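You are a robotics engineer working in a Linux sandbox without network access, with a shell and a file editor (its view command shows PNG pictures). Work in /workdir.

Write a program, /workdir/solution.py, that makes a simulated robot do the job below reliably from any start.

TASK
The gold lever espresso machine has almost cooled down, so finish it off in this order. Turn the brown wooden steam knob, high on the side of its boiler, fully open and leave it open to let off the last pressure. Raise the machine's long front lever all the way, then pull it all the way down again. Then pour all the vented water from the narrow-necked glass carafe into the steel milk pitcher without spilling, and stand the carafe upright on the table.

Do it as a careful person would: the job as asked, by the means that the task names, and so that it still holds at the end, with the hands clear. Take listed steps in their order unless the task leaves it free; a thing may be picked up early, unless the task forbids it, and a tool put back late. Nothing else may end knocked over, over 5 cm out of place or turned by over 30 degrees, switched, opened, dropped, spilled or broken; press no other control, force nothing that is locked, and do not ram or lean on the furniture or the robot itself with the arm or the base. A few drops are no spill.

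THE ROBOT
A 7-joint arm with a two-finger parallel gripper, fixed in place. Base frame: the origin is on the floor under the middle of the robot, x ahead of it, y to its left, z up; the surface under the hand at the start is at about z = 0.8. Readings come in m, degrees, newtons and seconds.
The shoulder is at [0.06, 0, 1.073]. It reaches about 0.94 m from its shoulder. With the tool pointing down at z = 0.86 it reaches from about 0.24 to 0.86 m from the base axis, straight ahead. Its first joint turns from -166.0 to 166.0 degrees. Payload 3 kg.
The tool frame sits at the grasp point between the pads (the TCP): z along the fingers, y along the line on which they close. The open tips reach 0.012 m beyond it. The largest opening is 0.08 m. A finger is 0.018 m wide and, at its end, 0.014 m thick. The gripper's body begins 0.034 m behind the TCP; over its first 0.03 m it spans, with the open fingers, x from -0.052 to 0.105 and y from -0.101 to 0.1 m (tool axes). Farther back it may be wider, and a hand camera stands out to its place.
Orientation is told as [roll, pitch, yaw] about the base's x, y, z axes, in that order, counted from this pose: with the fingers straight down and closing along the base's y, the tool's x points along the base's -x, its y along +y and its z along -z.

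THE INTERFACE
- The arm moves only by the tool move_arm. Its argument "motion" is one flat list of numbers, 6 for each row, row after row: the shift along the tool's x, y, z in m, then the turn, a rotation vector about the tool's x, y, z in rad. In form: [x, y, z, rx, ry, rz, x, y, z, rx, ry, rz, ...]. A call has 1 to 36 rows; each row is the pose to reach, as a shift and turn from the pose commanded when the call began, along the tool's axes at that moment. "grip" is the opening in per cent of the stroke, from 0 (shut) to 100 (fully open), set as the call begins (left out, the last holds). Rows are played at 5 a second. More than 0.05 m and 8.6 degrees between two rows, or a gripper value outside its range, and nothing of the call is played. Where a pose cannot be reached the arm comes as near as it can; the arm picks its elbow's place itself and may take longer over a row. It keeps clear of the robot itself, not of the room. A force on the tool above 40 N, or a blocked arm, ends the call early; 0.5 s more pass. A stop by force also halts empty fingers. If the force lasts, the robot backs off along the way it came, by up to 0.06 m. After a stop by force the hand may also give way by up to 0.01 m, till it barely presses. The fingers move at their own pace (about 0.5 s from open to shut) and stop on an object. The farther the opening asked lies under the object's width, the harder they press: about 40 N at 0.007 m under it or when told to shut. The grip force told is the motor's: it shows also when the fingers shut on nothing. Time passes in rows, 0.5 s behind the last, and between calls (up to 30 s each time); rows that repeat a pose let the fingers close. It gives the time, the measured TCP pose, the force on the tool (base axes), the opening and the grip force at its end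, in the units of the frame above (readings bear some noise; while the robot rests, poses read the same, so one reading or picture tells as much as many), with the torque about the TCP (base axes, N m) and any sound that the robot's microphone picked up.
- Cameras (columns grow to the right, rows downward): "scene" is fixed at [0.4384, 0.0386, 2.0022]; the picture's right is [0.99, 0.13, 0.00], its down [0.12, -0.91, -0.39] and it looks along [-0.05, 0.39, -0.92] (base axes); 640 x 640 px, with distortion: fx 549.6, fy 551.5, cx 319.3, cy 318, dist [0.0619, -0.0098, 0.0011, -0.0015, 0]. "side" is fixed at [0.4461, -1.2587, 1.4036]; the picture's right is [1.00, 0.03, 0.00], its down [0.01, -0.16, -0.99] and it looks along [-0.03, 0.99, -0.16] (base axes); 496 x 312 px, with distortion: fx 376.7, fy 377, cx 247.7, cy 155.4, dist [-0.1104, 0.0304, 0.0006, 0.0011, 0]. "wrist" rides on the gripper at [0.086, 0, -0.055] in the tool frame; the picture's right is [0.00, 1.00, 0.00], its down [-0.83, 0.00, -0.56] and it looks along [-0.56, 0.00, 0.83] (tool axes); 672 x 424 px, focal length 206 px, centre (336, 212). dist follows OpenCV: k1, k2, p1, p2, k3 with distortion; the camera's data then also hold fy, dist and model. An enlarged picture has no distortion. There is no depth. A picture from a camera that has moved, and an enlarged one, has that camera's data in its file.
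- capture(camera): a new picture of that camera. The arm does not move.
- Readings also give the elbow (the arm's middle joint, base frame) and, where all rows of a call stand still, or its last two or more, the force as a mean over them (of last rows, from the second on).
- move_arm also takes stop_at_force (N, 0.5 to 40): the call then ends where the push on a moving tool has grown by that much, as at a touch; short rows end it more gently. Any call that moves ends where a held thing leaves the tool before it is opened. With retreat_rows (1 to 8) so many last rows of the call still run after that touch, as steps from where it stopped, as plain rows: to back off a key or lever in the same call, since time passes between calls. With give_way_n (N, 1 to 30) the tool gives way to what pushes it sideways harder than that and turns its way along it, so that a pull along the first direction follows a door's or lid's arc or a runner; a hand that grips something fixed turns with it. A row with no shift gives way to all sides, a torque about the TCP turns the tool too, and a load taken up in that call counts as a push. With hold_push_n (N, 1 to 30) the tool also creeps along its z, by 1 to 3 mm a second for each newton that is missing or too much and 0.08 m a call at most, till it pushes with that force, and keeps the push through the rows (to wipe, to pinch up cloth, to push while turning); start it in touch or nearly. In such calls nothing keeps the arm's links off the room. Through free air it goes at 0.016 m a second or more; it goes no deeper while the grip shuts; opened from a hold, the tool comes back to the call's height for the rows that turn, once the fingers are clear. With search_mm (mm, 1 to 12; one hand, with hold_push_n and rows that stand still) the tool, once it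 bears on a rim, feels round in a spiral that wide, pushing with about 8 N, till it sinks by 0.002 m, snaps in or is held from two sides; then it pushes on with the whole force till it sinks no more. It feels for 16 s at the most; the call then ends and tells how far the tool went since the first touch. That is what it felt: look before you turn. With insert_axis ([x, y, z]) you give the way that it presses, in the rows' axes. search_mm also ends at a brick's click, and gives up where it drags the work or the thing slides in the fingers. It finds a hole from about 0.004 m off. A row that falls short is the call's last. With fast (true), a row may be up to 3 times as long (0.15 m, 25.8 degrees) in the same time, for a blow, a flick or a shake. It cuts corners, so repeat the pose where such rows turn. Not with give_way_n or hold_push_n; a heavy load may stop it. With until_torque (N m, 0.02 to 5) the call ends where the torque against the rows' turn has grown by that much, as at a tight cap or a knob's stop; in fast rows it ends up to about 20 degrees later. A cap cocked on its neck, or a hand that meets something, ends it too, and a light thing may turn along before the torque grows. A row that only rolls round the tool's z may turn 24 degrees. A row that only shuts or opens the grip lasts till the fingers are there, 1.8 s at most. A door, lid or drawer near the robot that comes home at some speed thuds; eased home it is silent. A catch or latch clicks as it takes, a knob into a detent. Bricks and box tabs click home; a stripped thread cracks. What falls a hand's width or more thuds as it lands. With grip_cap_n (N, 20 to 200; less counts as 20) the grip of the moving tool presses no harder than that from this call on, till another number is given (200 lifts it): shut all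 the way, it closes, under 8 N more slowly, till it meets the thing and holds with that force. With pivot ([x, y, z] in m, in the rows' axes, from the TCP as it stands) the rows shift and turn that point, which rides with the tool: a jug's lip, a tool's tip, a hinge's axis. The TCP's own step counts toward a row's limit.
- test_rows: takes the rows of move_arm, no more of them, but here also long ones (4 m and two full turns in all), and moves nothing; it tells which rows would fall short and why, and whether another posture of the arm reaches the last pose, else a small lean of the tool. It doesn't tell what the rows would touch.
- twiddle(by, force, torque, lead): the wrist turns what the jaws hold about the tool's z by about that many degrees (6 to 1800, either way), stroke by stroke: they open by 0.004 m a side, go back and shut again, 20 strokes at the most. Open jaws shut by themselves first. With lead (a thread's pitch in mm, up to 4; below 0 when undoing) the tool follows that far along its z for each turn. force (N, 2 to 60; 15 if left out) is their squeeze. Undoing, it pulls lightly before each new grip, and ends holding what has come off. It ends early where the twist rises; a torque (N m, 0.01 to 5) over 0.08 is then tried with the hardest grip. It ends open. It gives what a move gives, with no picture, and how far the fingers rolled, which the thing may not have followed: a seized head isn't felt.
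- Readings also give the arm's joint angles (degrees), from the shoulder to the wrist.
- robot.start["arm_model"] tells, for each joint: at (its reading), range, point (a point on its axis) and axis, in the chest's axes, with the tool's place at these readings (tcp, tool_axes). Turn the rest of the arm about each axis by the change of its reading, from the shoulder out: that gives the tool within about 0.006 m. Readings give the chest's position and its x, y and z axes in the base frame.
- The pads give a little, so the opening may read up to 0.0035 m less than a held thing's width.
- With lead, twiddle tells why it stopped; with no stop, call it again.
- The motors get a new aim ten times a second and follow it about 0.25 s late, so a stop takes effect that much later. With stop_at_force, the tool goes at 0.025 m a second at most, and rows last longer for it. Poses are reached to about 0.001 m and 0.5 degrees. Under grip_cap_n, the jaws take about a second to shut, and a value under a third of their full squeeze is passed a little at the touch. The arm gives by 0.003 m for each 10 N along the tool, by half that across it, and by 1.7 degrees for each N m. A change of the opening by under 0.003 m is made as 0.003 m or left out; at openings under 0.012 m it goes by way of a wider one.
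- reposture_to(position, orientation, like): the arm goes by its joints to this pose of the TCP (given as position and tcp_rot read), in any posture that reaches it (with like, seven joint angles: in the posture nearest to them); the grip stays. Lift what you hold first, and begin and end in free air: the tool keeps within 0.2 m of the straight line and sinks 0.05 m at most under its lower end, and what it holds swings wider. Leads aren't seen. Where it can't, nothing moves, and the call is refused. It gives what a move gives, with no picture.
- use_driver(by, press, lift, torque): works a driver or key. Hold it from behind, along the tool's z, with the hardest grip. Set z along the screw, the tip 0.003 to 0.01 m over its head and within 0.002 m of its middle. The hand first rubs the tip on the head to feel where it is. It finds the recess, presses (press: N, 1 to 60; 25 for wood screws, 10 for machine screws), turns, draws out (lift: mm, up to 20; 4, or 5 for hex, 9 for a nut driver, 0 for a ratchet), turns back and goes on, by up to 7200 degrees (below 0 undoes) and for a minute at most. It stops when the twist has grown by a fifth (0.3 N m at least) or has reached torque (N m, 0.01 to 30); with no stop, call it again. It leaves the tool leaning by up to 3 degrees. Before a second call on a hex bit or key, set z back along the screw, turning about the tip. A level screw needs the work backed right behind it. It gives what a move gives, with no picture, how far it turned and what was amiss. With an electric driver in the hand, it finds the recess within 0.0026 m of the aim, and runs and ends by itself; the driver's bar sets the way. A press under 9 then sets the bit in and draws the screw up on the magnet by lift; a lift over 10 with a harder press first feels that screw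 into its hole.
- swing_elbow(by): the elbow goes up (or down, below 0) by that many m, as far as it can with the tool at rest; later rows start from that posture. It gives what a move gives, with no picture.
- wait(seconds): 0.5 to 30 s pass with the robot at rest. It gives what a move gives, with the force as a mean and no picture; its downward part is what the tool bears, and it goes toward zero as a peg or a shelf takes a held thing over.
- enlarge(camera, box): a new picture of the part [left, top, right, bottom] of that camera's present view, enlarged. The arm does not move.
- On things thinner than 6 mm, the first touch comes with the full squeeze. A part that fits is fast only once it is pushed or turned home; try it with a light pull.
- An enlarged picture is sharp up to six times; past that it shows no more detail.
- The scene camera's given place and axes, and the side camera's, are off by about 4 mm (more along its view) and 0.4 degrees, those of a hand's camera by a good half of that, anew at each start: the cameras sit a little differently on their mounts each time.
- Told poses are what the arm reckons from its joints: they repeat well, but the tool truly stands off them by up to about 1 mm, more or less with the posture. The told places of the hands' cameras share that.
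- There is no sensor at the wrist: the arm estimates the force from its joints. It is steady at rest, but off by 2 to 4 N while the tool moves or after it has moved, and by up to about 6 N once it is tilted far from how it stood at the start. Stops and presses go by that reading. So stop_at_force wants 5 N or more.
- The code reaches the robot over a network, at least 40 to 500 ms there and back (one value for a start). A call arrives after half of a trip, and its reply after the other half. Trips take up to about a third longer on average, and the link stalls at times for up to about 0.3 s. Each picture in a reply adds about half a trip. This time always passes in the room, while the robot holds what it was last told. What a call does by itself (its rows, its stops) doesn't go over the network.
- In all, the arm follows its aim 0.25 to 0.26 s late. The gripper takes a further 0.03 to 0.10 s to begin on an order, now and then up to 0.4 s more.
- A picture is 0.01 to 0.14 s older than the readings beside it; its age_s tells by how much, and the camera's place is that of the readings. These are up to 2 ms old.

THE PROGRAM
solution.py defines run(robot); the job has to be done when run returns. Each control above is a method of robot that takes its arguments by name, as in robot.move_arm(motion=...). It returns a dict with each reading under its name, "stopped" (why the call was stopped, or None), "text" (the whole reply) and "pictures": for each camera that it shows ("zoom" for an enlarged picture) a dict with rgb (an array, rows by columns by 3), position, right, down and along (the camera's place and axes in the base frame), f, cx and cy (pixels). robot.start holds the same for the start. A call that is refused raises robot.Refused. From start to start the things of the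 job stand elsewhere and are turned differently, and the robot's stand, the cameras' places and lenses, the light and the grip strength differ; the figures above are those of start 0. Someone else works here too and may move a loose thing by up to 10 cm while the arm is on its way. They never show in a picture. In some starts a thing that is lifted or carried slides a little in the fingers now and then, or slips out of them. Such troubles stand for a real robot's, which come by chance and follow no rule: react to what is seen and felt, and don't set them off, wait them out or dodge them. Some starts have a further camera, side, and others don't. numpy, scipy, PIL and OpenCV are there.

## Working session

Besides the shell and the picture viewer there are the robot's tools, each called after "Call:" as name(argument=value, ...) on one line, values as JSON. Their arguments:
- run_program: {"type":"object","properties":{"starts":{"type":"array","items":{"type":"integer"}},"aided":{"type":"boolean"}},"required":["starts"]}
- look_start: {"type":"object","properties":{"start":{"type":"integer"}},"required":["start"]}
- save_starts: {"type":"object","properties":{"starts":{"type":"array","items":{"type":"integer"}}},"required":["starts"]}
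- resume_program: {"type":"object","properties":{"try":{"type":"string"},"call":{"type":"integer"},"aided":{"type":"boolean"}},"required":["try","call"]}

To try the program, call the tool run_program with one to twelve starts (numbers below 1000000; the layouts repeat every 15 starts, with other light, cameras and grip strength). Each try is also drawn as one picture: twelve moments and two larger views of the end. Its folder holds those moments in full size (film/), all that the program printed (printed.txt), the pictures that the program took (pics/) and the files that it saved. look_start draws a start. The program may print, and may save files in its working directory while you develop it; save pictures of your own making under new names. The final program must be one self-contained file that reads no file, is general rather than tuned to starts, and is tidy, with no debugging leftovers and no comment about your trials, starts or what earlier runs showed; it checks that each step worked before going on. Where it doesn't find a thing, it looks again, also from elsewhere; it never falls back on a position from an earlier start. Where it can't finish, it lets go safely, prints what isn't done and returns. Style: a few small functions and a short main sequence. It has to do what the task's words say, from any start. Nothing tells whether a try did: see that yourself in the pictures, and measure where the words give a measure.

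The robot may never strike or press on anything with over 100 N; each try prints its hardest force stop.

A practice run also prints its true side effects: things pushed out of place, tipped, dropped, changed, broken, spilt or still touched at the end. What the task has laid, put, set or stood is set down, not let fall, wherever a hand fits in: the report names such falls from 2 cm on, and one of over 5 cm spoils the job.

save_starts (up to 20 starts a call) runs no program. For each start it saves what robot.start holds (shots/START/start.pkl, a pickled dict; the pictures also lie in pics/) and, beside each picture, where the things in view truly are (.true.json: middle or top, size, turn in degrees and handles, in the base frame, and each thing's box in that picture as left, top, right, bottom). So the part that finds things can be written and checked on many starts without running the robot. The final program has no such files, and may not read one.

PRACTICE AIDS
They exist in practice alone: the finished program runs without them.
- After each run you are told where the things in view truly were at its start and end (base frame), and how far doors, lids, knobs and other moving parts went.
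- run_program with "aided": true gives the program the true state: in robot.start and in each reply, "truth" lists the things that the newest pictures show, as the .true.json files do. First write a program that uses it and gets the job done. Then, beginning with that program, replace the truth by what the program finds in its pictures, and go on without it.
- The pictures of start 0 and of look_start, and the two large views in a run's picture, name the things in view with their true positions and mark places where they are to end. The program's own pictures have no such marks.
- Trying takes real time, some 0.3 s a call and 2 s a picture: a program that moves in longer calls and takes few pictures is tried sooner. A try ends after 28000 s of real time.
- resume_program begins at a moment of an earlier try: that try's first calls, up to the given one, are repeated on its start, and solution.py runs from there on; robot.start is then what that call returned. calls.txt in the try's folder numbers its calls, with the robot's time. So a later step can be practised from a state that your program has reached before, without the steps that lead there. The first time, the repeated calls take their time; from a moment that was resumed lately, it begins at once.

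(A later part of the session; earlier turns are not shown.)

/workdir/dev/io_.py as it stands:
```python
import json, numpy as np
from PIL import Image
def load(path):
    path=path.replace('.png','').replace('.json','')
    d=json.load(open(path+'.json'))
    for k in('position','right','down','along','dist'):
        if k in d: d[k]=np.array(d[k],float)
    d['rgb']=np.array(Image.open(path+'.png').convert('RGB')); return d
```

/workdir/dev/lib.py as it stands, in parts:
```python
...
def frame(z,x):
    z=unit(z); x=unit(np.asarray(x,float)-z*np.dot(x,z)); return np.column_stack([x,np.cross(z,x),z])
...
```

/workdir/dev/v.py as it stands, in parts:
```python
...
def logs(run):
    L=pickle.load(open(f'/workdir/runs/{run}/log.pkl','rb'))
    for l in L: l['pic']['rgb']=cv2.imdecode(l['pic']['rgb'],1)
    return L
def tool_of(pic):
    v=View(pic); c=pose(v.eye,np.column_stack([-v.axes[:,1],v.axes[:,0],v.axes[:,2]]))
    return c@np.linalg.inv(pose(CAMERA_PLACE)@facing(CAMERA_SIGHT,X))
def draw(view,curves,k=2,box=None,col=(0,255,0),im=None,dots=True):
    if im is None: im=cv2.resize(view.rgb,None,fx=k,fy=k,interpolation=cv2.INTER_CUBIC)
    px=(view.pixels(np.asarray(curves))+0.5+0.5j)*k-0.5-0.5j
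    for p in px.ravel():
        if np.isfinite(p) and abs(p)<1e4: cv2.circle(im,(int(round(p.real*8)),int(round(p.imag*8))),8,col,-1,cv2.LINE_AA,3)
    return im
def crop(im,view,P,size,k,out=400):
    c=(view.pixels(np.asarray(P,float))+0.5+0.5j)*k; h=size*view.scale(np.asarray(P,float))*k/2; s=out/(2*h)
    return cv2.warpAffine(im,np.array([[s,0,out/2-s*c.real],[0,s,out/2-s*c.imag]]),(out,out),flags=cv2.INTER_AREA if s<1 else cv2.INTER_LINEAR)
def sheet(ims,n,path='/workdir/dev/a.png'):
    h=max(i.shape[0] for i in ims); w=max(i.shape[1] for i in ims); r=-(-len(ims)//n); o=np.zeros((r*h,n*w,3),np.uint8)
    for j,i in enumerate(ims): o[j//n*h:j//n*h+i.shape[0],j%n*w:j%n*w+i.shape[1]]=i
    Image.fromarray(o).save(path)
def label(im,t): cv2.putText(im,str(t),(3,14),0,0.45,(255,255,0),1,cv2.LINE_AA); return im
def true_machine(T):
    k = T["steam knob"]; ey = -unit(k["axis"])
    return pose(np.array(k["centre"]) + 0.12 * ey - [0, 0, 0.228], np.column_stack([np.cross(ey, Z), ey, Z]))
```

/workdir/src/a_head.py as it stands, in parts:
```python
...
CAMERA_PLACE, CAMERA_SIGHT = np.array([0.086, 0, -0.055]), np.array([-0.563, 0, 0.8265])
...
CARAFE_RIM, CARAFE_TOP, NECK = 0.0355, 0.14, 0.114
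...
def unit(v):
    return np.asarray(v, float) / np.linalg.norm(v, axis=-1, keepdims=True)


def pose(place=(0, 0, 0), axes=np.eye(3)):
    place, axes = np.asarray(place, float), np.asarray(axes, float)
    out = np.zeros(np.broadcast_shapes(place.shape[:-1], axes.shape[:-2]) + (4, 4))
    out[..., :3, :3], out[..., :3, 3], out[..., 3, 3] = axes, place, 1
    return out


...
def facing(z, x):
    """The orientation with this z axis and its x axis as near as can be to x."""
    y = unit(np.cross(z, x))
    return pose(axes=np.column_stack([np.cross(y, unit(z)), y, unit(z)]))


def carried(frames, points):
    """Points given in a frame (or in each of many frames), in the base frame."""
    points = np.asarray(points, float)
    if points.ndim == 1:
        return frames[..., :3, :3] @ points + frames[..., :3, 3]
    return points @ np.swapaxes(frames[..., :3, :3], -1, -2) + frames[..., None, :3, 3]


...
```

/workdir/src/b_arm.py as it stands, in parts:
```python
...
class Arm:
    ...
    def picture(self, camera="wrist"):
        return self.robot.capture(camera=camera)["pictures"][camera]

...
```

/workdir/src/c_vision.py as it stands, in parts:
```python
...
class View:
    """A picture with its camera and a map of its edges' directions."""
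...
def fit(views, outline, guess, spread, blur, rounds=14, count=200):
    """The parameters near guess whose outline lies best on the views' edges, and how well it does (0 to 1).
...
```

```bash
cd /workdir; cat > dev/p4.py <<'EOF'
exec(open('/workdir/dev/v.py').read())
# finger model from start 2 (pixel, plane x)
C=pose(CAMERA_PLACE)@facing(CAMERA_SIGHT,X)
def back(uv,x,off=np.zeros(3)):
    d=C[:3,2]+C[:3,1]*(uv[0]-336)/206.1-C[:3,0]*(uv[1]-212)/206.1
    e=CAMERA_PLACE+off; return e+d*(x-e[0])/d[0]
pts=dict(A=((217,273),(453,273),.0088),B=((228,273),(442,273),.0088),C=((247,274),(420,274),.0088),D=((213,304),(458,304),.0088),E=((199,303),(471,303),.0088),
 F=((235,304),(434,304),.0088),G=((227,326),(445,325),-.0088),H=((190,368),(479,367),-.0095),I=((161,348),(511,350),.0098),J=((135,349),(535,349),.0098),K=((105,392),(565,392),.0105))
def model(off):
    P={}
    for k,(l,r,x) in pts.items():
        a,b=back(l,x,off),back(r,x,off); P[k]=np.array([x,(b[1]-a[1])/2,(a[2]+b[2])/2])
    P['palm']=back((336,392),0.018,off); return P,(back(pts['A'][0],.0088,off)[1]+back(pts['A'][1],.0088,off)[1])/2
def curves(P):
    seg=[('C','A'),('A','E'),('E','J'),('J','K'),('B','D'),('D','I'),('D','G'),('G','H'),('D','F')]
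    out=[np.linspace(P[a]*[1,s,1],P[b]*[1,s,1],7) for a,b in seg for s in(1,-1)]
    out+=[np.linspace([P['palm'][0],y,P['palm'][2]],[P['palm'][0],y+0.03,P['palm'][2]],7) for y in(-0.045,-0.015,0.015)]
    return np.array(out)
off=np.zeros(3)
for it in range(2):
    P,y0=model(off); cur=curves(P); res=[]
    for s in range(75):
        pic=load(f'shots/{s}/pics/000_wrist'); v=View(pic); tool=tool_of(pic)
        p,sc=fit([v],lambda p,eye:carried(tool,(cur[None]-p[:,None,None]).reshape(len(p),-1,3)).reshape(len(p),-1,7,3),[0,0,0],[.003]*3,0.002)
        res.append([*p,sc])
    res=np.array(res); print(off,np.median(res,0),res.mean(0),res.std(0)); off=off-res[:,:3].mean(0)
print((res*[1000,1000,1000,1]).round(2)[np.argsort(res[:,3])[:12]]); print(np.abs(res).max(0))
for k in P: print(k,P[k])
EOF
python3 dev/p4.py
```

```text
[0. 0. 0.] [ 0.0003  0.0002 -0.0014  0.6539] [ 0.0003  0.0002 -0.0014  0.6553] [0.002  0.0014 0.0023 0.0517]
[-0.0003 -0.0002  0.0014] [0.0001 0.0002 0.     0.6548] [-0.      0.0002  0.      0.6558] [0.002  0.0014 0.0023 0.0517]
[[-0.35  0.5  -2.87  0.55]
 [ 0.73 -0.8   0.06  0.55]
 [-1.09  1.19  1.76  0.56]
 [ 1.47 -3.08 -2.33  0.56]
 [-1.94 -1.8   1.4   0.57]
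 [ 1.16 -1.75 -2.01  0.57]
 [ 0.41  1.36 -2.78  0.58]
 [-0.59  0.92 -1.58  0.58]
 [-0.34 -0.76  1.96  0.58]
 [-2.22 -1.17  1.27  0.59]
 [ 0.13 -0.54  2.49  0.59]
 [-4.74  0.39  4.41  0.6 ]]
[0.0057 0.0035 0.0061 0.7724]
A [0.0088 0.0545 0.0093]
B [0.0088 0.0495 0.0093]
C [0.0088 0.0398 0.0087]
D [ 0.0088  0.0491 -0.0061]
E [ 0.0088  0.0547 -0.0056]
F [ 0.0088  0.0399 -0.0061]
G [-0.0088  0.0491 -0.0056]
H [-0.0095  0.0563 -0.0213]
I [ 0.0098  0.058  -0.0227]
J [ 0.0098  0.0662 -0.0227]
K [ 0.0105  0.0653 -0.0339]
palm [ 0.018  -0.0002 -0.0359]
```

```bash
cd /workdir; cat > dev/p5.py <<'EOF'
exec(open('/workdir/dev/v.py').read())
ims=[]
for s in range(15,75,3):
    pic=load(f'shots/{s+s//15-1}/pics/000_scene'); v=View(pic)
    T={t['name']:t for t in json.load(open(f'shots/{s+s//15-1}/pics/000_scene.true.json'))['things']}
    m=true_machine(T); ims.append(label(crop(v.rgb,v,carried(m,(-0.15,0,0.15)),0.65,1,360),s+s//15-1))
sheet(ims,5)
L=logs('009_start2')
sheet([l['pic']['rgb'] for l in L if l['tag'] in('machine','lever')][:4]+[L[3]['pic']['rgb'],L[4]['pic']['rgb']],3,'dev/b.png')
EOF
sed -i 's/range(15,75,3)/range(15,72,3)/' dev/p5.py; python3 dev/p5.py
```

```text
(no output)
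```

View /workdir/dev/a.png

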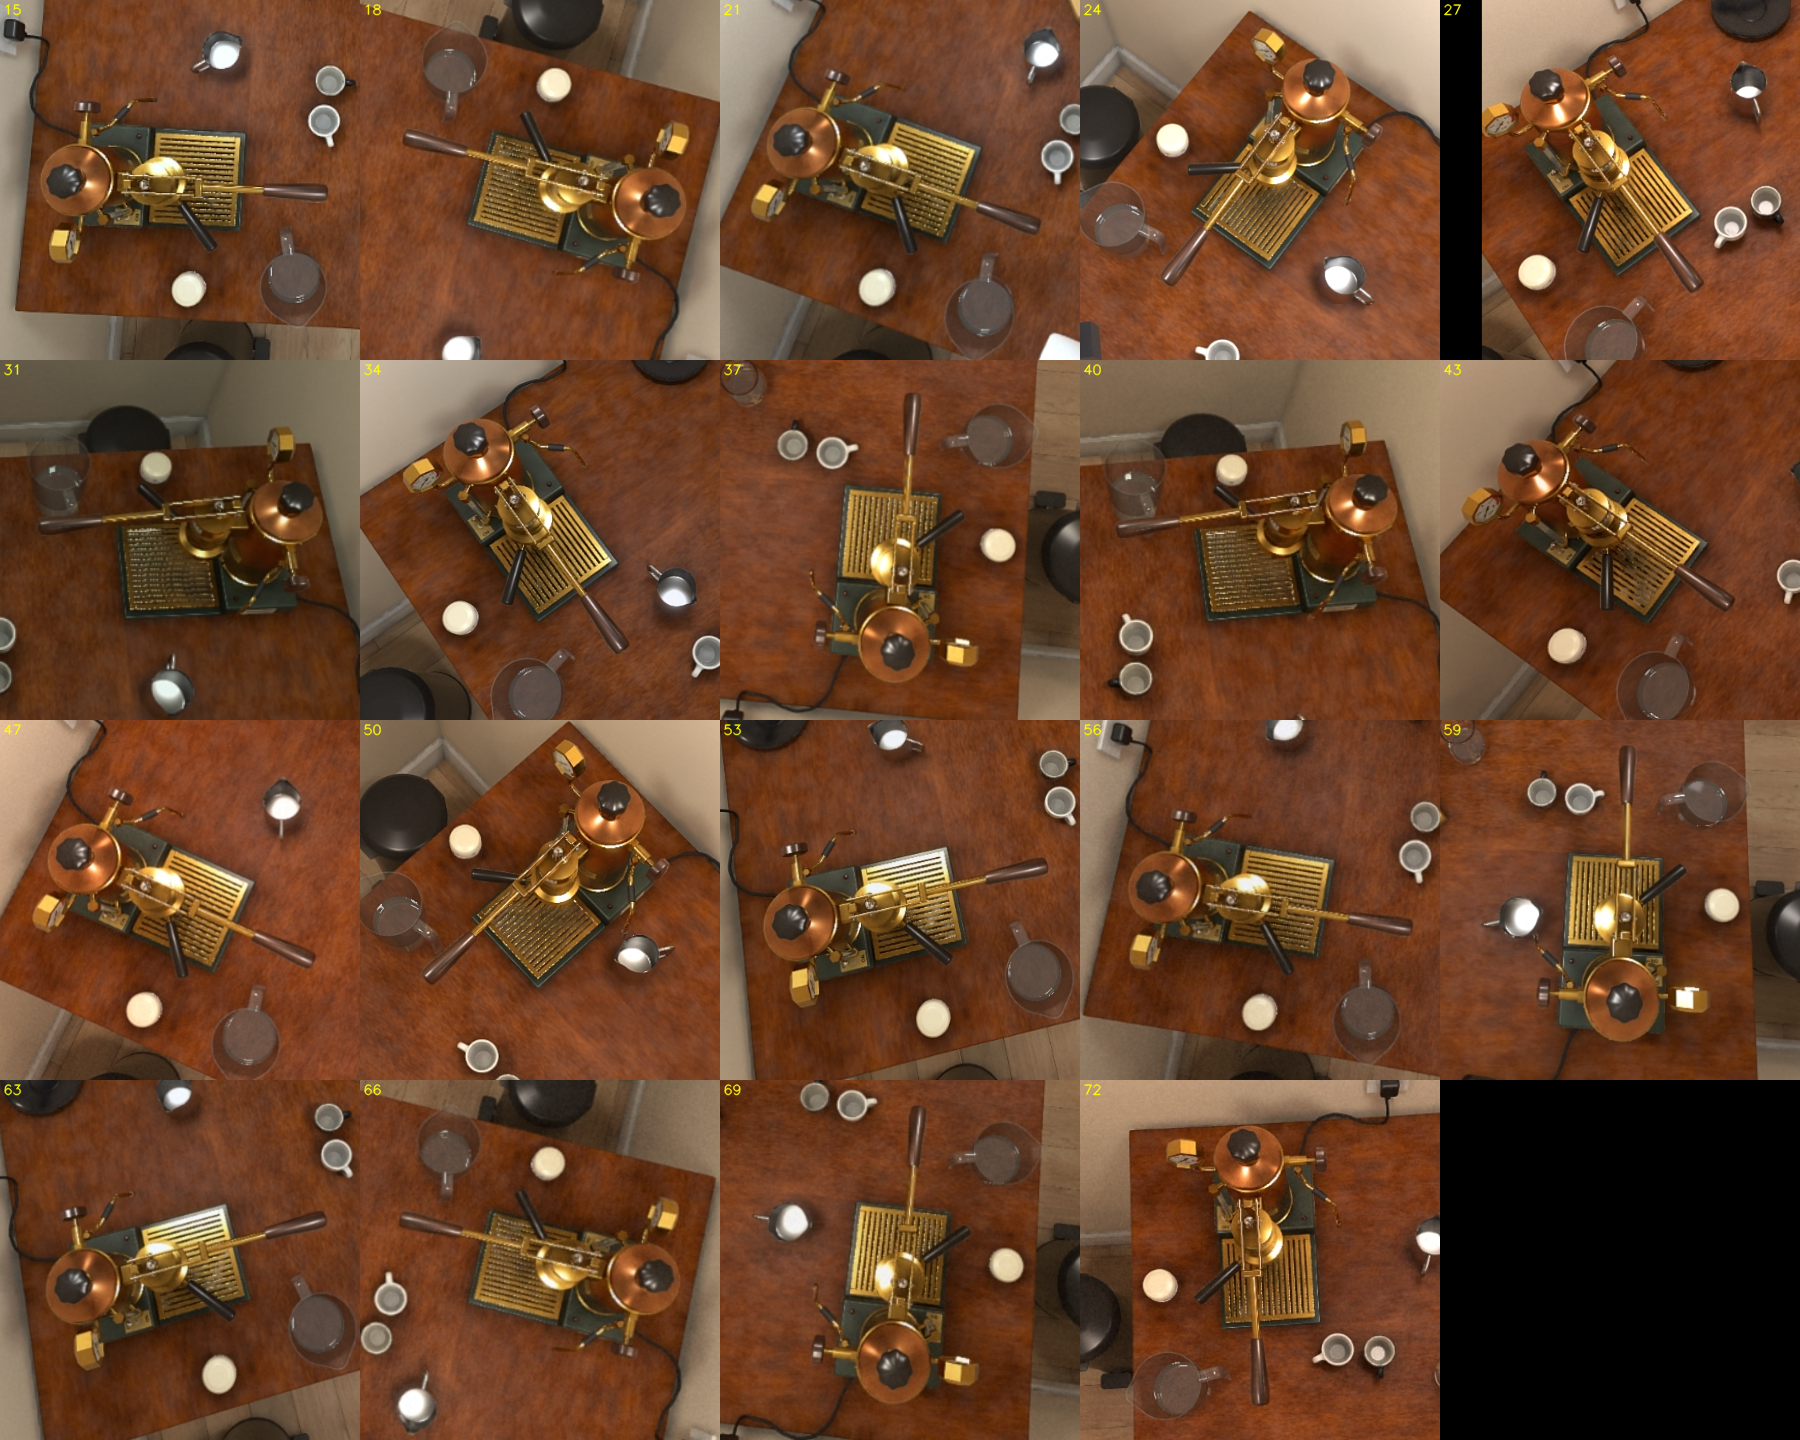

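View /workdir/dev/b.png

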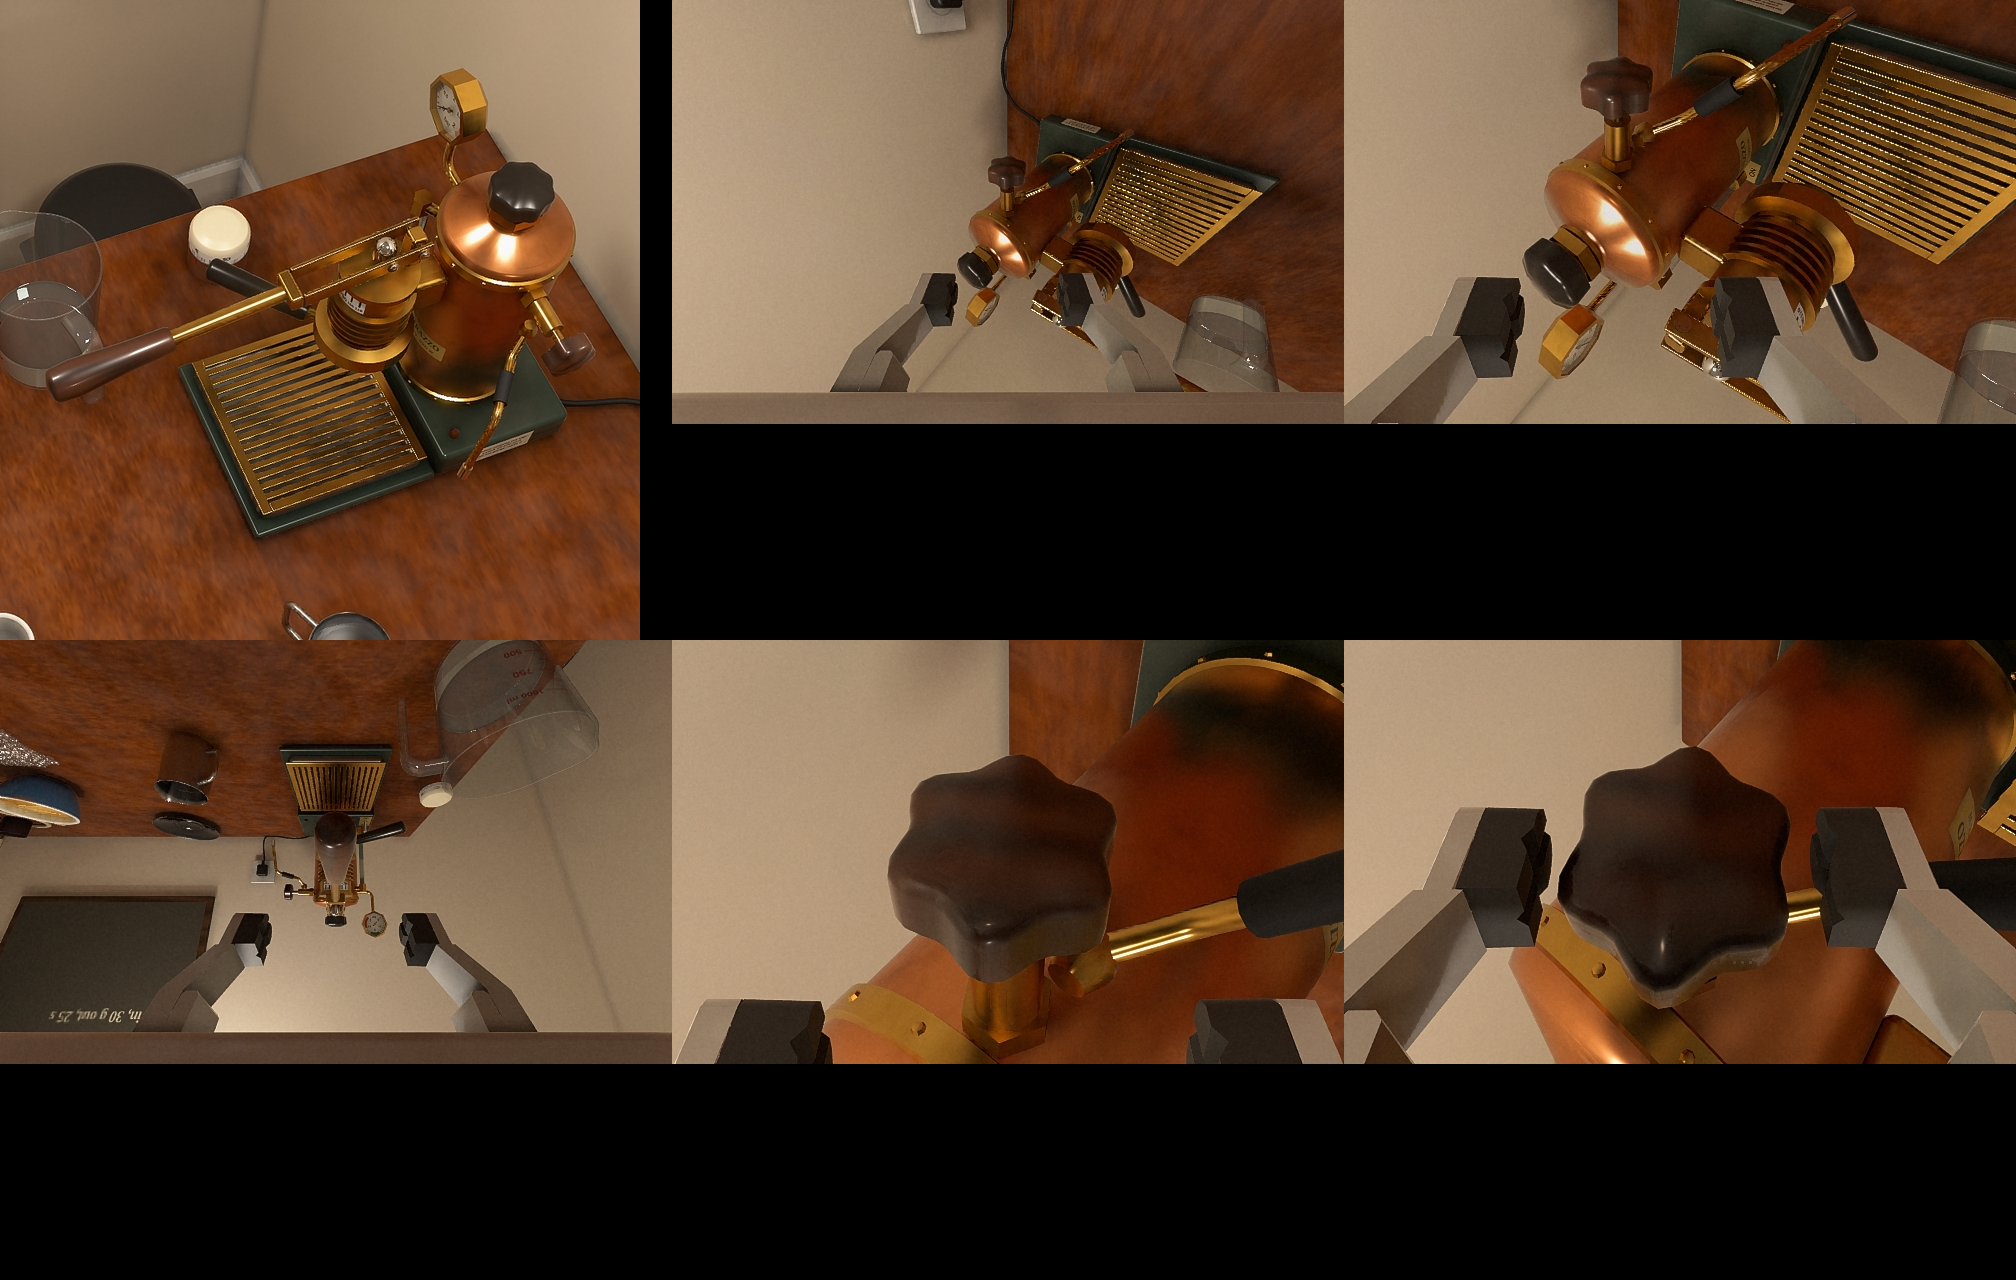

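```bash
cd /workdir; cat > dev/p6.py <<'EOF'
exec(open('/workdir/dev/v.py').read())
for s in list(range(15))+[15,16,30,45,60]:
    T={t['name']:t for t in json.load(open(f'shots/{s}/pics/000_scene.true.json'))['things']}
    st=pickle.load(open(f'shots/{s}/start.pkl','rb'))
    m=true_machine(T); sh=np.array(st['arm_model']['point'][1])+st['chest position']
    pol=lambda p:(round(float(np.hypot(p[0]-sh[0],p[1]-sh[1])),2),round(float(np.degrees(np.arctan2(p[1]-sh[1],p[0]-sh[0])))))
    c,p=T['glass carafe']['centre'],T['milk pitcher']['centre']
    print(s,'shoulder',sh.round(2),'machine',pol(m[:3,3]),round(np.degrees(np.arctan2(m[1,0],m[0,0]))),'carafe',pol(c),'pitcher',pol(p),carried(np.linalg.inv(m),c)[:2].round(2),carried(np.linalg.inv(m),p)[:2].round(2),'tcp',st['position'])
EOF
python3 dev/p6.py
```

```text
0 shoulder [0.06 0.   1.07] machine (0.93, 58) 45 carafe (0.33, 31) pitcher (0.72, 43) [-0.59 -0.29] [-0.18 -0.24] tcp [0.2015, 0.2685, 1.4672]
1 shoulder [ 0.06 -0.    1.07] machine (0.93, 58) 45 carafe (0.3, 18) pitcher (0.72, 43) [-0.64 -0.35] [-0.19 -0.24] tcp [-0.0028, 0.3362, 1.4584]
2 shoulder [ 0.06 -0.    1.07] machine (0.93, 58) 45 carafe (0.31, 18) pitcher (0.66, 43) [-0.63 -0.35] [-0.25 -0.24] tcp [0.1861, 0.2797, 1.462]
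3 shoulder [0.06 0.   1.07] machine (0.92, 55) 45 carafe (0.33, 18) pitcher (0.72, 30) [-0.62 -0.31] [-0.21 -0.35] tcp [0.1093, 0.3958, 1.3733]
4 shoulder [0.06 0.   1.07] machine (0.91, 11) 0 carafe (0.4, -22) pitcher (0.54, 3) [-0.52 -0.32] [-0.35 -0.15] tcp [0.459, 0.0286, 1.4237]
5 shoulder [0.06 0.   1.07] machine (0.91, 52) 45 carafe (0.42, 15) pitcher (0.85, 39) [-0.55 -0.32] [-0.06 -0.2 ] tcp [0.0546, 0.4067, 1.3945]
6 shoulder [0.06 0.   1.07] machine (0.85, 8) 0 carafe (0.47, -50) pitcher (0.57, -18) [-0.54 -0.48] [-0.3 -0.3] tcp [0.352, -0.1671, 1.4358]
7 shoulder [0.06 0.   1.07] machine (0.93, 58) 45 carafe (0.49, 33) pitcher (0.83, 32) [-0.43 -0.32] [-0.1 -0.4] tcp [0.1792, 0.2844, 1.4695]
8 shoulder [ 0.06 -0.    1.07] machine (0.92, -34) -45 carafe (0.33, -72) pitcher (0.73, -57) [-0.61 -0.33] [-0.2  -0.33] tcp [0.3209, -0.3263, 1.4064]
9 shoulder [ 0.06 -0.    1.07] machine (0.93, 58) 45 carafe (0.29, 67) pitcher (0.72, 43) [-0.64 -0.1 ] [-0.19 -0.24] tcp [0.3367, 0.2314, 1.3993]
10 shoulder [0.06 0.   1.07] machine (0.92, -37) -45 carafe (0.42, -91) pitcher (0.83, -61) [-0.61 -0.43] [-0.11 -0.35] tcp [0.2844, -0.4199, 1.3719]
11 shoulder [0.06 0.   1.07] machine (0.93, 58) 45 carafe (0.4, 65) pitcher (0.8, 35) [-0.53 -0.08] [-0.12 -0.36] tcp [0.1289, 0.3101, 1.4752]
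12 shoulder [0.06 0.   1.07] machine (0.92, 55) 45 carafe (0.58, 25) pitcher (0.8, 33) [-0.37 -0.36] [-0.13 -0.32] tcp [0.2357, 0.3594, 1.401]
13 shoulder [0.06 0.   1.07] machine (0.92, 55) 45 carafe (0.31, 12) pitcher (0.56, 28) [-0.65 -0.33] [-0.38 -0.32] tcp [0.4714, 0.1155, 1.3747]
14 shoulder [0.06 0.   1.07] machine (0.92, 55) 45 carafe (0.47, 24) pitcher (0.8, 42) [-0.47 -0.33] [-0.11 -0.2 ] tcp [0.4713, 0.0281, 1.4122]
15 shoulder [0.06 0.   1.07] machine (0.93, 58) 45 carafe (0.33, 31) pitcher (0.73, 43) [-0.59 -0.29] [-0.18 -0.24] tcp [0.4483, 0.1857, 1.3994]
16 shoulder [0.06 0.   1.07] machine (0.93, 58) 45 carafe (0.3, 18) pitcher (0.72, 43) [-0.64 -0.35] [-0.19 -0.24] tcp [0.4715, 0.0069, 1.3677]
30 shoulder [0.06 0.   1.07] machine (0.93, 58) 45 carafe (0.33, 30) pitcher (0.72, 43) [-0.59 -0.29] [-0.18 -0.24] tcp [0.3893, 0.1306, 1.4528]
45 shoulder [0.06 0.   1.07] machine (0.93, 58) 45 carafe (0.33, 30) pitcher (0.72, 43) [-0.59 -0.29] [-0.18 -0.24] tcp [0.1961, 0.3604, 1.4325]
60 shoulder [0.06 0.   1.07] machine (0.93, 58) 45 carafe (0.33, 30) pitcher (0.72, 43) [-0.59 -0.29] [-0.18 -0.24] tcp [0.3722, 0.1321, 1.4417]
```

```bash
cd /workdir; cat > dev/p7.py <<'EOF'
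exec(open('/workdir/dev/v.py').read())
L=logs('009_start2')+logs('009_start0')
sheet([l['pic']['rgb'] for l in L if l['tag'] in('survey','carafe') and l['cam']=='wrist'][:12],3)
EOF
python3 dev/p7.py
```

```text
(no output)
```

View /workdir/dev/a.png

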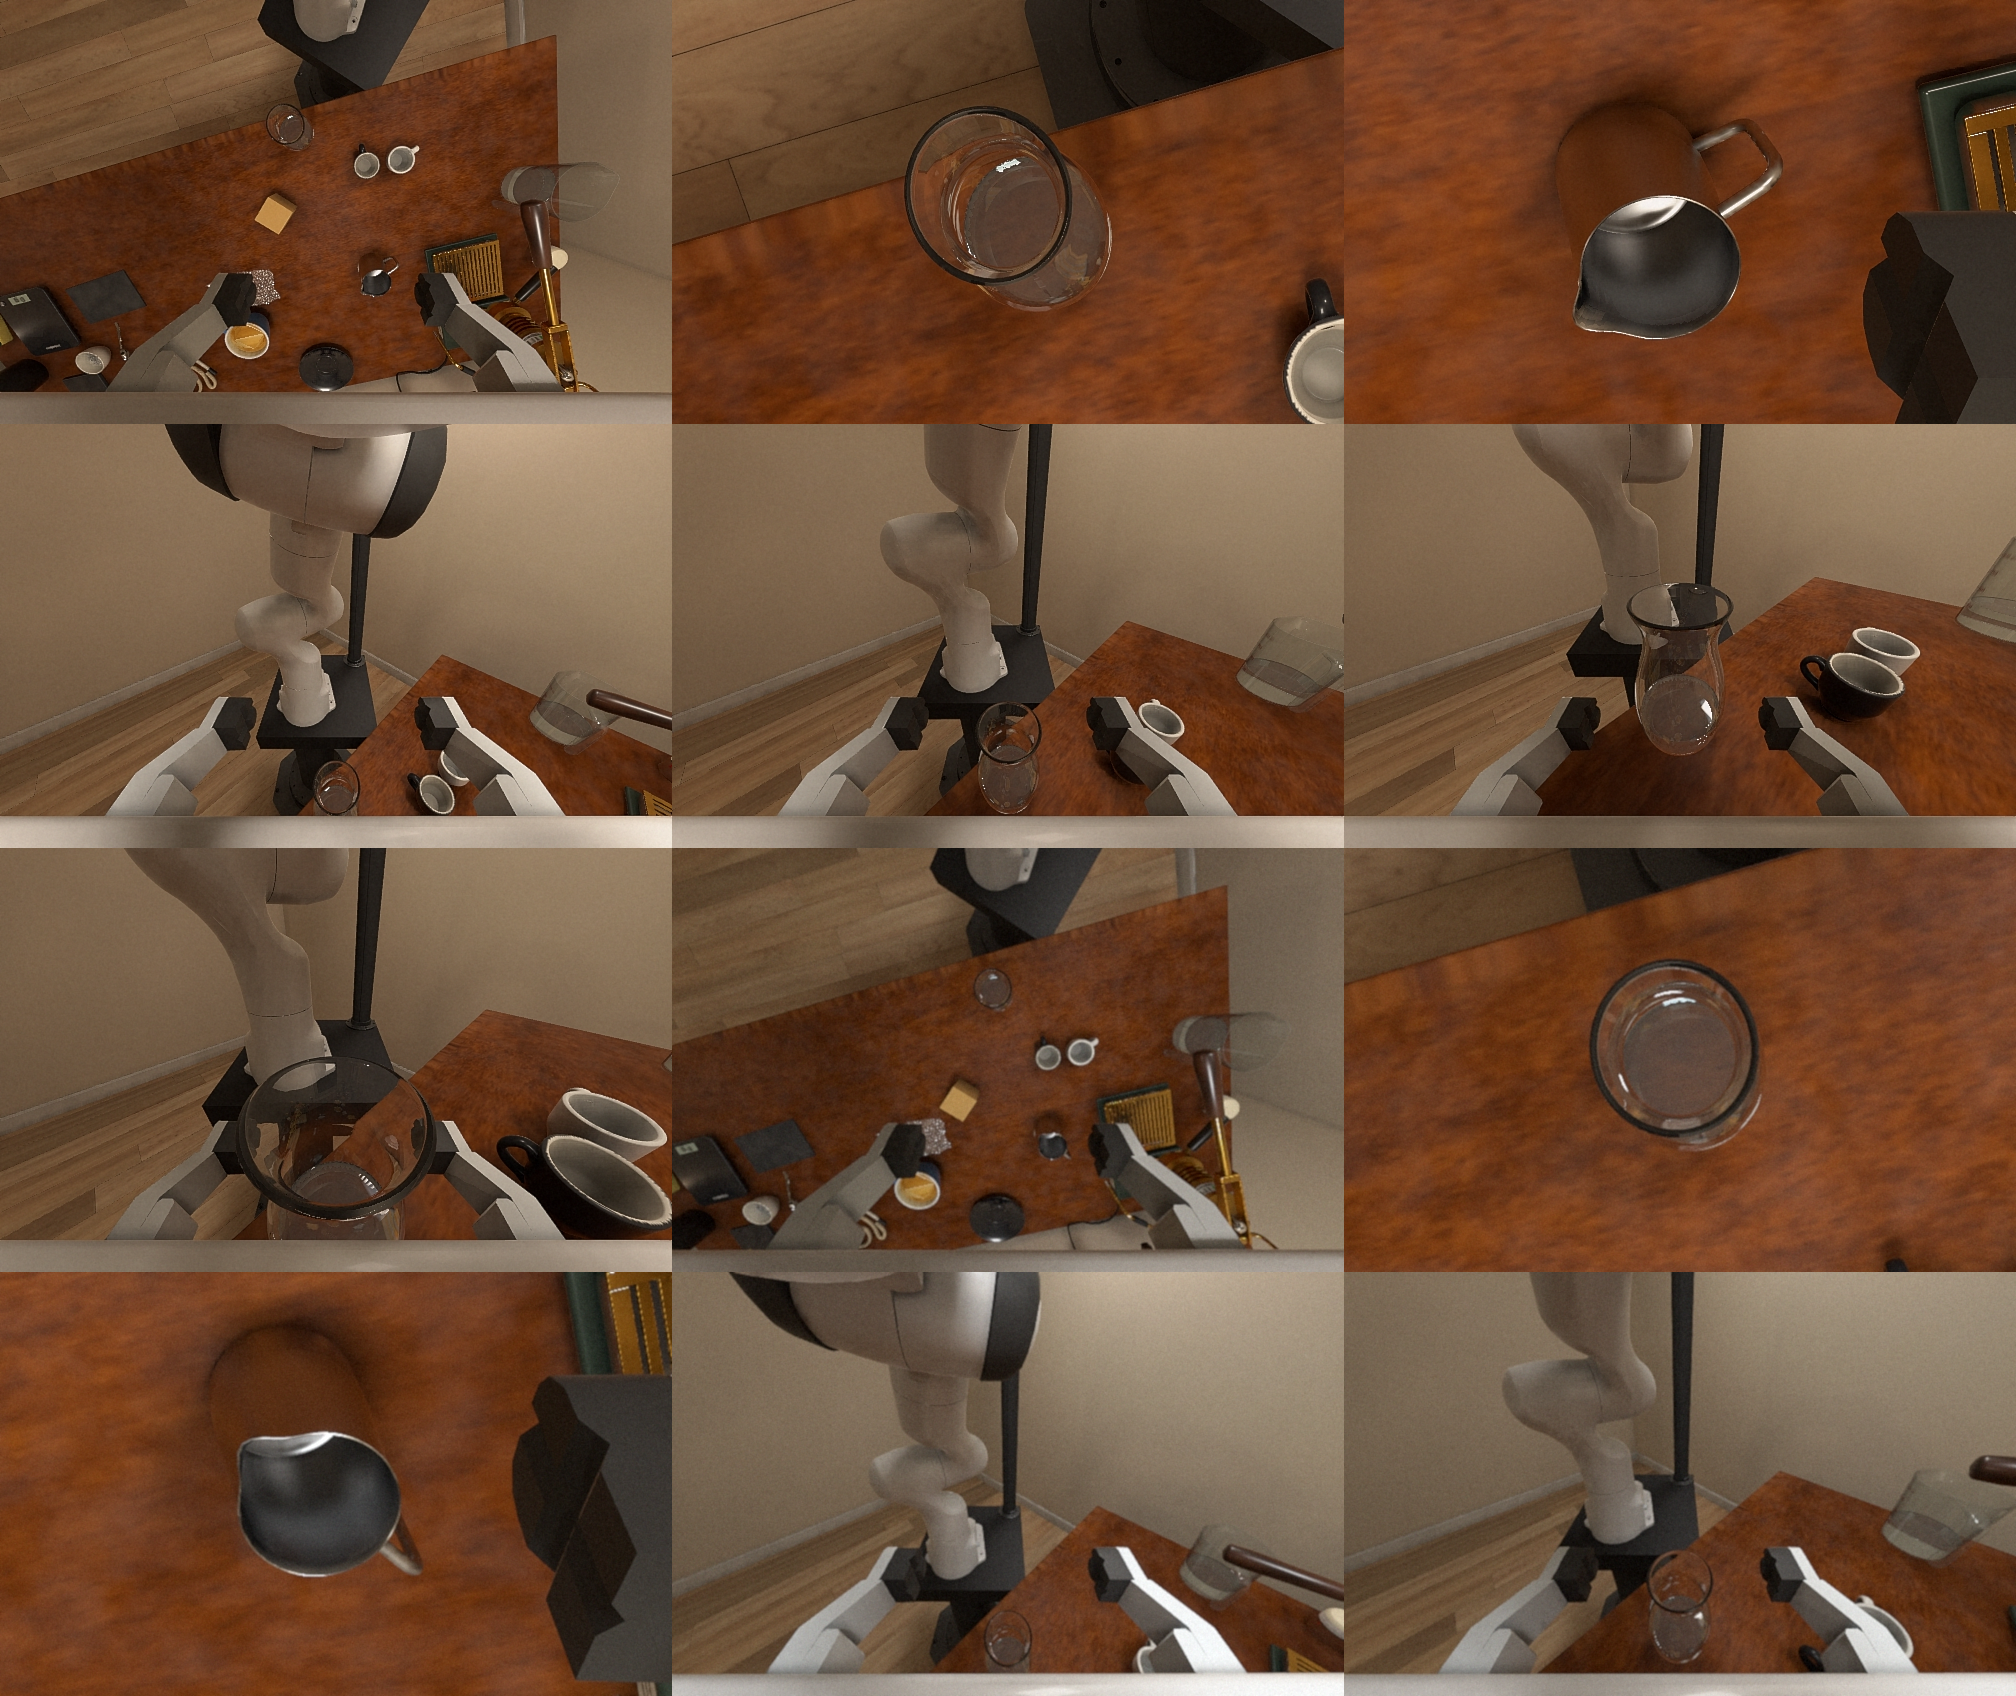

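```bash
cd /workdir; cat > src/c_vision.py <<'EOF'

# ---------------------------------------------------------------- pictures

class View:
    """A picture with its camera and a map of its edges' directions."""

    def __init__(self, picture, mount=np.zeros(3)):
        self.picture, self.rgb, self.maps = picture, picture["rgb"], {}
        self.axes = Rotation.from_matrix(np.transpose([picture[key] for key in ("right", "down", "along")])).as_matrix()
        self.eye = picture["position"] + mount

    def pixels(self, points):
        """Where points of the base frame show, as column + 1j * row."""
        x, y, z = np.moveaxis((points - self.eye) @ self.axes, -1, 0)
        flat = (x + 1j * y) / np.maximum(z, 1e-3)
        if "dist" in self.picture:
            k1, k2, p1, p2, _ = self.picture["dist"]
            square, skew = np.minimum(np.abs(flat) ** 2, 2), p2 + 1j * p1
            flat = flat * (1 + k1 * square + k2 * square ** 2 + 2 * (flat * skew.conjugate()).real) + skew * square
        column = self.picture["cx"] - 0.5 + self.picture["f"] * flat.real
        return column + 1j * (self.picture["cy"] - 0.5 + self.picture.get("fy", self.picture["f"]) * flat.imag)

    def scale(self, point):
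        """Pixels for each metre at a point."""
        return self.picture["f"] / max(0.02, (point - self.eye) @ self.axes[:, 2])

    def edges(self, blur):
        """For each pixel, its edge's doubled direction as a vector of length 0 (no edge) to 1."""
        if not self.maps:
            image = cv2.GaussianBlur(np.sqrt(self.rgb.astype(np.float32) + 8), (0, 0), 0.8)
            across, down = (cv2.Sobel(image, -1, *order, scale=1 / 8) for order in ((1, 0), (0, 1)))
            energy = (across ** 2 + down ** 2).sum(-1)
            doubled = np.stack([(down ** 2 - across ** 2).sum(-1), -2 * (across * down).sum(-1)], -1)
            self.maps[0] = doubled / (energy + max(0.02, 12 * np.median(energy)))[..., None]
        level = round(2 * np.log2(np.clip(blur, 0.7, 23)))
        if level not in self.maps:
            self.maps[level] = cv2.GaussianBlur(self.maps[0], (0, 0), 2 ** (level / 2))
        return self.maps[level]

    def match(self, frames, outline, blur):
        """For each frame, how well an outline given in it lies on the edges (0 to 1), within blur pixels."""
        start, end = (self.pixels(carried(frames, outline[:, i])) for i in (0, 1))
        found, way = sample(self.edges(blur), (start + end) / 2), end - start + 1e-9
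        return ((found[..., 0] + 1j * found[..., 1]) * way.conj() / way).real.mean(-1)


def sample(image, pixels):
    """An image's values at pixels; zero outside it."""
    flat = np.resize(pixels.astype(np.complex64).ravel(), (pixels.size // 1024 + 1, 1024))
    values = cv2.remap(image, flat.view(np.float32).reshape(-1, 1024, 2), None, cv2.INTER_LINEAR)
    return values.reshape((-1,) + image.shape[2:])[:pixels.size].reshape(pixels.shape + image.shape[2:])


def fit(views, shape, guess, spread, blur):
    """The frame near guess in which a shape lies best on the views' edges, and how well it does.

    spread tells how far the guess may be off, along and about its own axes; blur is the first tolerance in m.
    """
    def frames(moves):
        moves = moves * spread
        return guess @ pose(moves[:, :3], Rotation.from_rotvec(moves[:, 3:], degrees=True).as_matrix())

    outlines = [shape(carried(np.linalg.inv(guess), view.eye)) for view in views]
    scales = [view.scale(carried(guess, outline.mean((0, 1)))) for view, outline in zip(views, outlines)]
    random, best, cover = np.random.default_rng(0), np.zeros(6), np.diag(np.sign(spread))
    for step in range(14):
        moves = np.vstack([best, random.multivariate_normal(best, cover, 160 if step else 640)])
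        scores = np.mean([view.match(frames(moves), outline, blur * scale * 0.75 ** step)
                          for view, outline, scale in zip(views, outlines, scales)], 0)
        order = np.argsort(-scores * (1 - 0.002 * (moves ** 2).sum(1)))[:20]
        best = moves[order[0]]
        cover = 0.15 * cover + 0.85 * (moves[order] - best).T @ (moves[order] - best) / len(order)
    return frames(best[None])[0], scores[order[0]]


# ---------------------------------------------------------------- shapes
# A shape gives, for a camera's place in its frame, its outline as short pieces (pairs of points).

def pieces(corners, step):
    corners = np.asarray(corners, float)
    points = np.vstack([np.linspace(a, b, int(np.ceil(np.linalg.norm(b - a) / step)) + 1)[:-1]
                        for a, b in zip(corners, corners[1:])] + [corners[-1]])
    return np.stack([points[:-1], points[1:]], 1)


def ring(radius, height, count=40):
    angles = np.linspace(0, 2 * np.pi, count + 1)
    return pieces(np.column_stack([radius * np.cos(angles), radius * np.sin(angles), np.full(count + 1, height)]), 1)


def rod(start, end, radii, eye, step):
    """Both sides of a round rod."""
    ends = np.array([start, end], float)
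    aside = np.outer(radii, unit(np.cross(ends[1] - ends[0], eye - ends[0])))
    return np.vstack([pieces(ends + aside, step), pieces(ends - aside, step)])


def finger_shape(_):
    """The open fingers and the palm's edge, in the tool frame."""
    edges = [[(8.8, 39.8, 8.7), (8.8, 54.5, 9.3), (8.8, 54.7, -5.6), (9.8, 66.2, -22.7), (10.5, 65.3, -33.9)],
             [(8.8, 49.5, 9.3), (8.8, 49.1, -6.1), (-8.8, 49.1, -5.6), (-9.5, 56.3, -21.3)],
             [(8.8, 39.9, -6.1), (8.8, 49.1, -6.1), (9.8, 58, -22.7)], [(18, 0, -35.9), (18, 30, -35.9)]]
    finger = np.vstack([pieces(corners, 3) for corners in edges]) / 1000
    return np.vstack([finger, finger * (1, -1, 1)])


def mouth_shape(_):
    """The carafe's rim, which shows as a dark band."""
    return np.vstack([ring(0.0372, CARAFE_TOP - 0.001), ring(0.0345, CARAFE_TOP - 0.001)])
EOF
cat > dev/p8.py <<'EOF'
exec(open('/workdir/dev/v.py').read())
res=[]
for s in range(75):
    pic=load(f'shots/{s}/pics/000_wrist'); v=View(pic); tool=tool_of(pic); t=time.time()
    f,sc=fit([v],finger_shape,tool,[.003,.003,.003,0,0,0],0.002)
    res.append([*(-carried(np.linalg.inv(tool),f[:3,3])*1000),sc,time.time()-t])
res=np.array(res); print(res.mean(0),res.std(0),res.min(0),res.max(0)); print(res[:6])
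# repeatability in other pictures of a run
for run in('009_start0','009_start1','009_start2'):
  for l in logs(run):
    if l['cam']=='wrist' and not l['zoom'] and l['width']>0.079:
        tool=tool_of(l['pic']); f,sc=fit([View(l['pic'])],finger_shape,tool,[.003,.003,.003,0,0,0],0.002)
        print(run,l['tag'],(-carried(np.linalg.inv(tool),f[:3,3])*1000).round(1),round(sc,2),((tool[:3,3]-l['tool'][:3,3])*1000).round(1))
EOF
python3 dev/p8.py
```

```text
[0.0013 0.2434 0.0184 0.6581 0.0845] [1.9942 1.4224 2.3154 0.0546 0.0035] [-5.6399 -3.5041 -4.947   0.5451  0.0775] [5.6317 3.1224 6.1011 0.7943 0.0943]
[[-1.321   0.4715  3.535   0.621   0.0856]
 [ 2.1683 -1.0655 -0.553   0.7254  0.0814]
 [-0.2977  0.2639  1.4692  0.6464  0.0864]
 [ 0.2063 -1.8195 -4.947   0.6863  0.091 ]
 [-1.4407  1.5926  3.      0.6143  0.0885]
 [ 4.5745  2.0405 -1.5082  0.6986  0.0865]]
009_start0 survey [-1.4  0.5  3.6] 0.56 [-0.1 -0.2 -0.3]
009_start0 carafe [-1.3  0.5  3.5] 0.8 [-1.  -0.2  0.1]
009_start0 carafe [-1.3  0.6  3.5] 0.76 [-1.1 -0.6  0.4]
009_start0 carafe [-1.3  0.4  3.5] 0.76 [-1.5 -0.3  0.3]
009_start0 carafe [-1.3  0.5  3.5] 0.75 [-0.7 -0.2  0. ]
009_start1 survey [ 2.1 -1.1 -0.5] 0.63 [ 0.3 -0.3 -0.1]
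009_start1 carafe [ 2.1 -1.1 -0.5] 0.77 [ 0.2 -0.6 -0.1]
009_start1 carafe [ 2.2 -1.1 -0.6] 0.76 [ 0.  -0.8  0.1]
009_start1 carafe [ 2.2 -1.1 -0.6] 0.77 [ 0.  -0.5  0.4]
009_start1 carafe [ 2.1 -1.1 -0.5] 0.78 [ 0.  -0.4 -0.1]
009_start2 survey [-0.3  0.3  1.5] 0.61 [ 0.7 -0.8 -0. ]
009_start2 carafe [-0.3  0.2  1.5] 0.79 [ 0.1 -0.8  0.3]
009_start2 carafe [-0.2  0.2  1.4] 0.78 [ 0.3 -1.1  0.1]
009_start2 carafe [-0.3  0.2  1.3] 0.77 [-0.2 -0.5  0.3]
009_start2 carafe [-0.2  0.2  1.5] 0.73 [ 0.2 -0.6  0.2]
```

```bash
cd /workdir; cat >> dev/v.py <<'EOF'
def mount_of(pic):
    tool=tool_of(pic); f,sc=fit([View(pic)],finger_shape,tool,[.003,.003,.003,0,0,0],0.002)
    return -carried(np.linalg.inv(tool),f[:3,3])
def views(run):
    L=logs(run); mo=mount_of(load(f'/workdir/runs/{run}/pics/000_wrist'))
    for l in L: l['view']=View(l['pic'],l['tool'][:3,:3]@mo if l['cam']=='wrist' else np.zeros(3))
    return L
def scene(s):
    v=View(load(f'/workdir/shots/{s}/pics/000_scene'))
    return v,{t['name']:t for t in json.load(open(f'/workdir/shots/{s}/pics/000_scene.true.json'))['things']}
def rectify(v,frame,x0,x1,y0,y1,res,grid=0.02):
    gx,gy=np.meshgrid(np.arange(x0,x1,res),np.arange(y1,y0,-res)); P=carried(frame,np.stack([gx,gy,0*gx],-1).reshape(-1,3)).reshape(gx.shape+(3,))
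    return sample(v.rgb,v.pixels(P))
def ticks(im,x0,x1,y0,y1,res,grid=0.02):
    im=np.ascontiguousarray(im.astype(np.uint8))
    for x in np.arange(np.ceil(x0/grid)*grid,x1,grid):
        for y in np.arange(np.ceil(y0/grid)*grid,y1,grid): cv2.circle(im,(int(round((x-x0)/res)),int(round((y1-y)/res))),1,(0,255,255),-1)
        cv2.putText(im,'%d'%round(x*1000),(int((x-x0)/res)-10,12),0,0.35,(255,255,255))
    for y in np.arange(np.ceil(y0/grid)*grid,y1,grid): cv2.putText(im,'%d'%round(y*1000),(0,int((y1-y)/res)+4),0,0.35,(255,255,255))
    return im
def show(v,frame,outline,k=2,im=None,col=(0,255,0)):
    return draw(v,carried(frame,outline.mean(1)),k=k,im=im,col=col)
EOF
cat > dev/p9.py <<'EOF'
exec(open('/workdir/dev/v.py').read())
S=[scene(s) for s in range(75)]
box=(-0.44,0.12,-0.17,0.17,0.0006)
ims=[]
for z in (0.033,0.0,0.245,0.228):
    ims.append(label(ticks(np.mean([rectify(v,true_machine(T)@pose(z*Z),*box) for v,T in S],0)*1.4,*box),z))
sheet(ims,2)
EOF
sed -i 's/im=np.ascontiguousarray(im.astype(np.uint8))/im=np.ascontiguousarray(np.clip(im,0,255).astype(np.uint8))/' dev/v.py; python3 dev/p9.py
```

```text
(no output)
```

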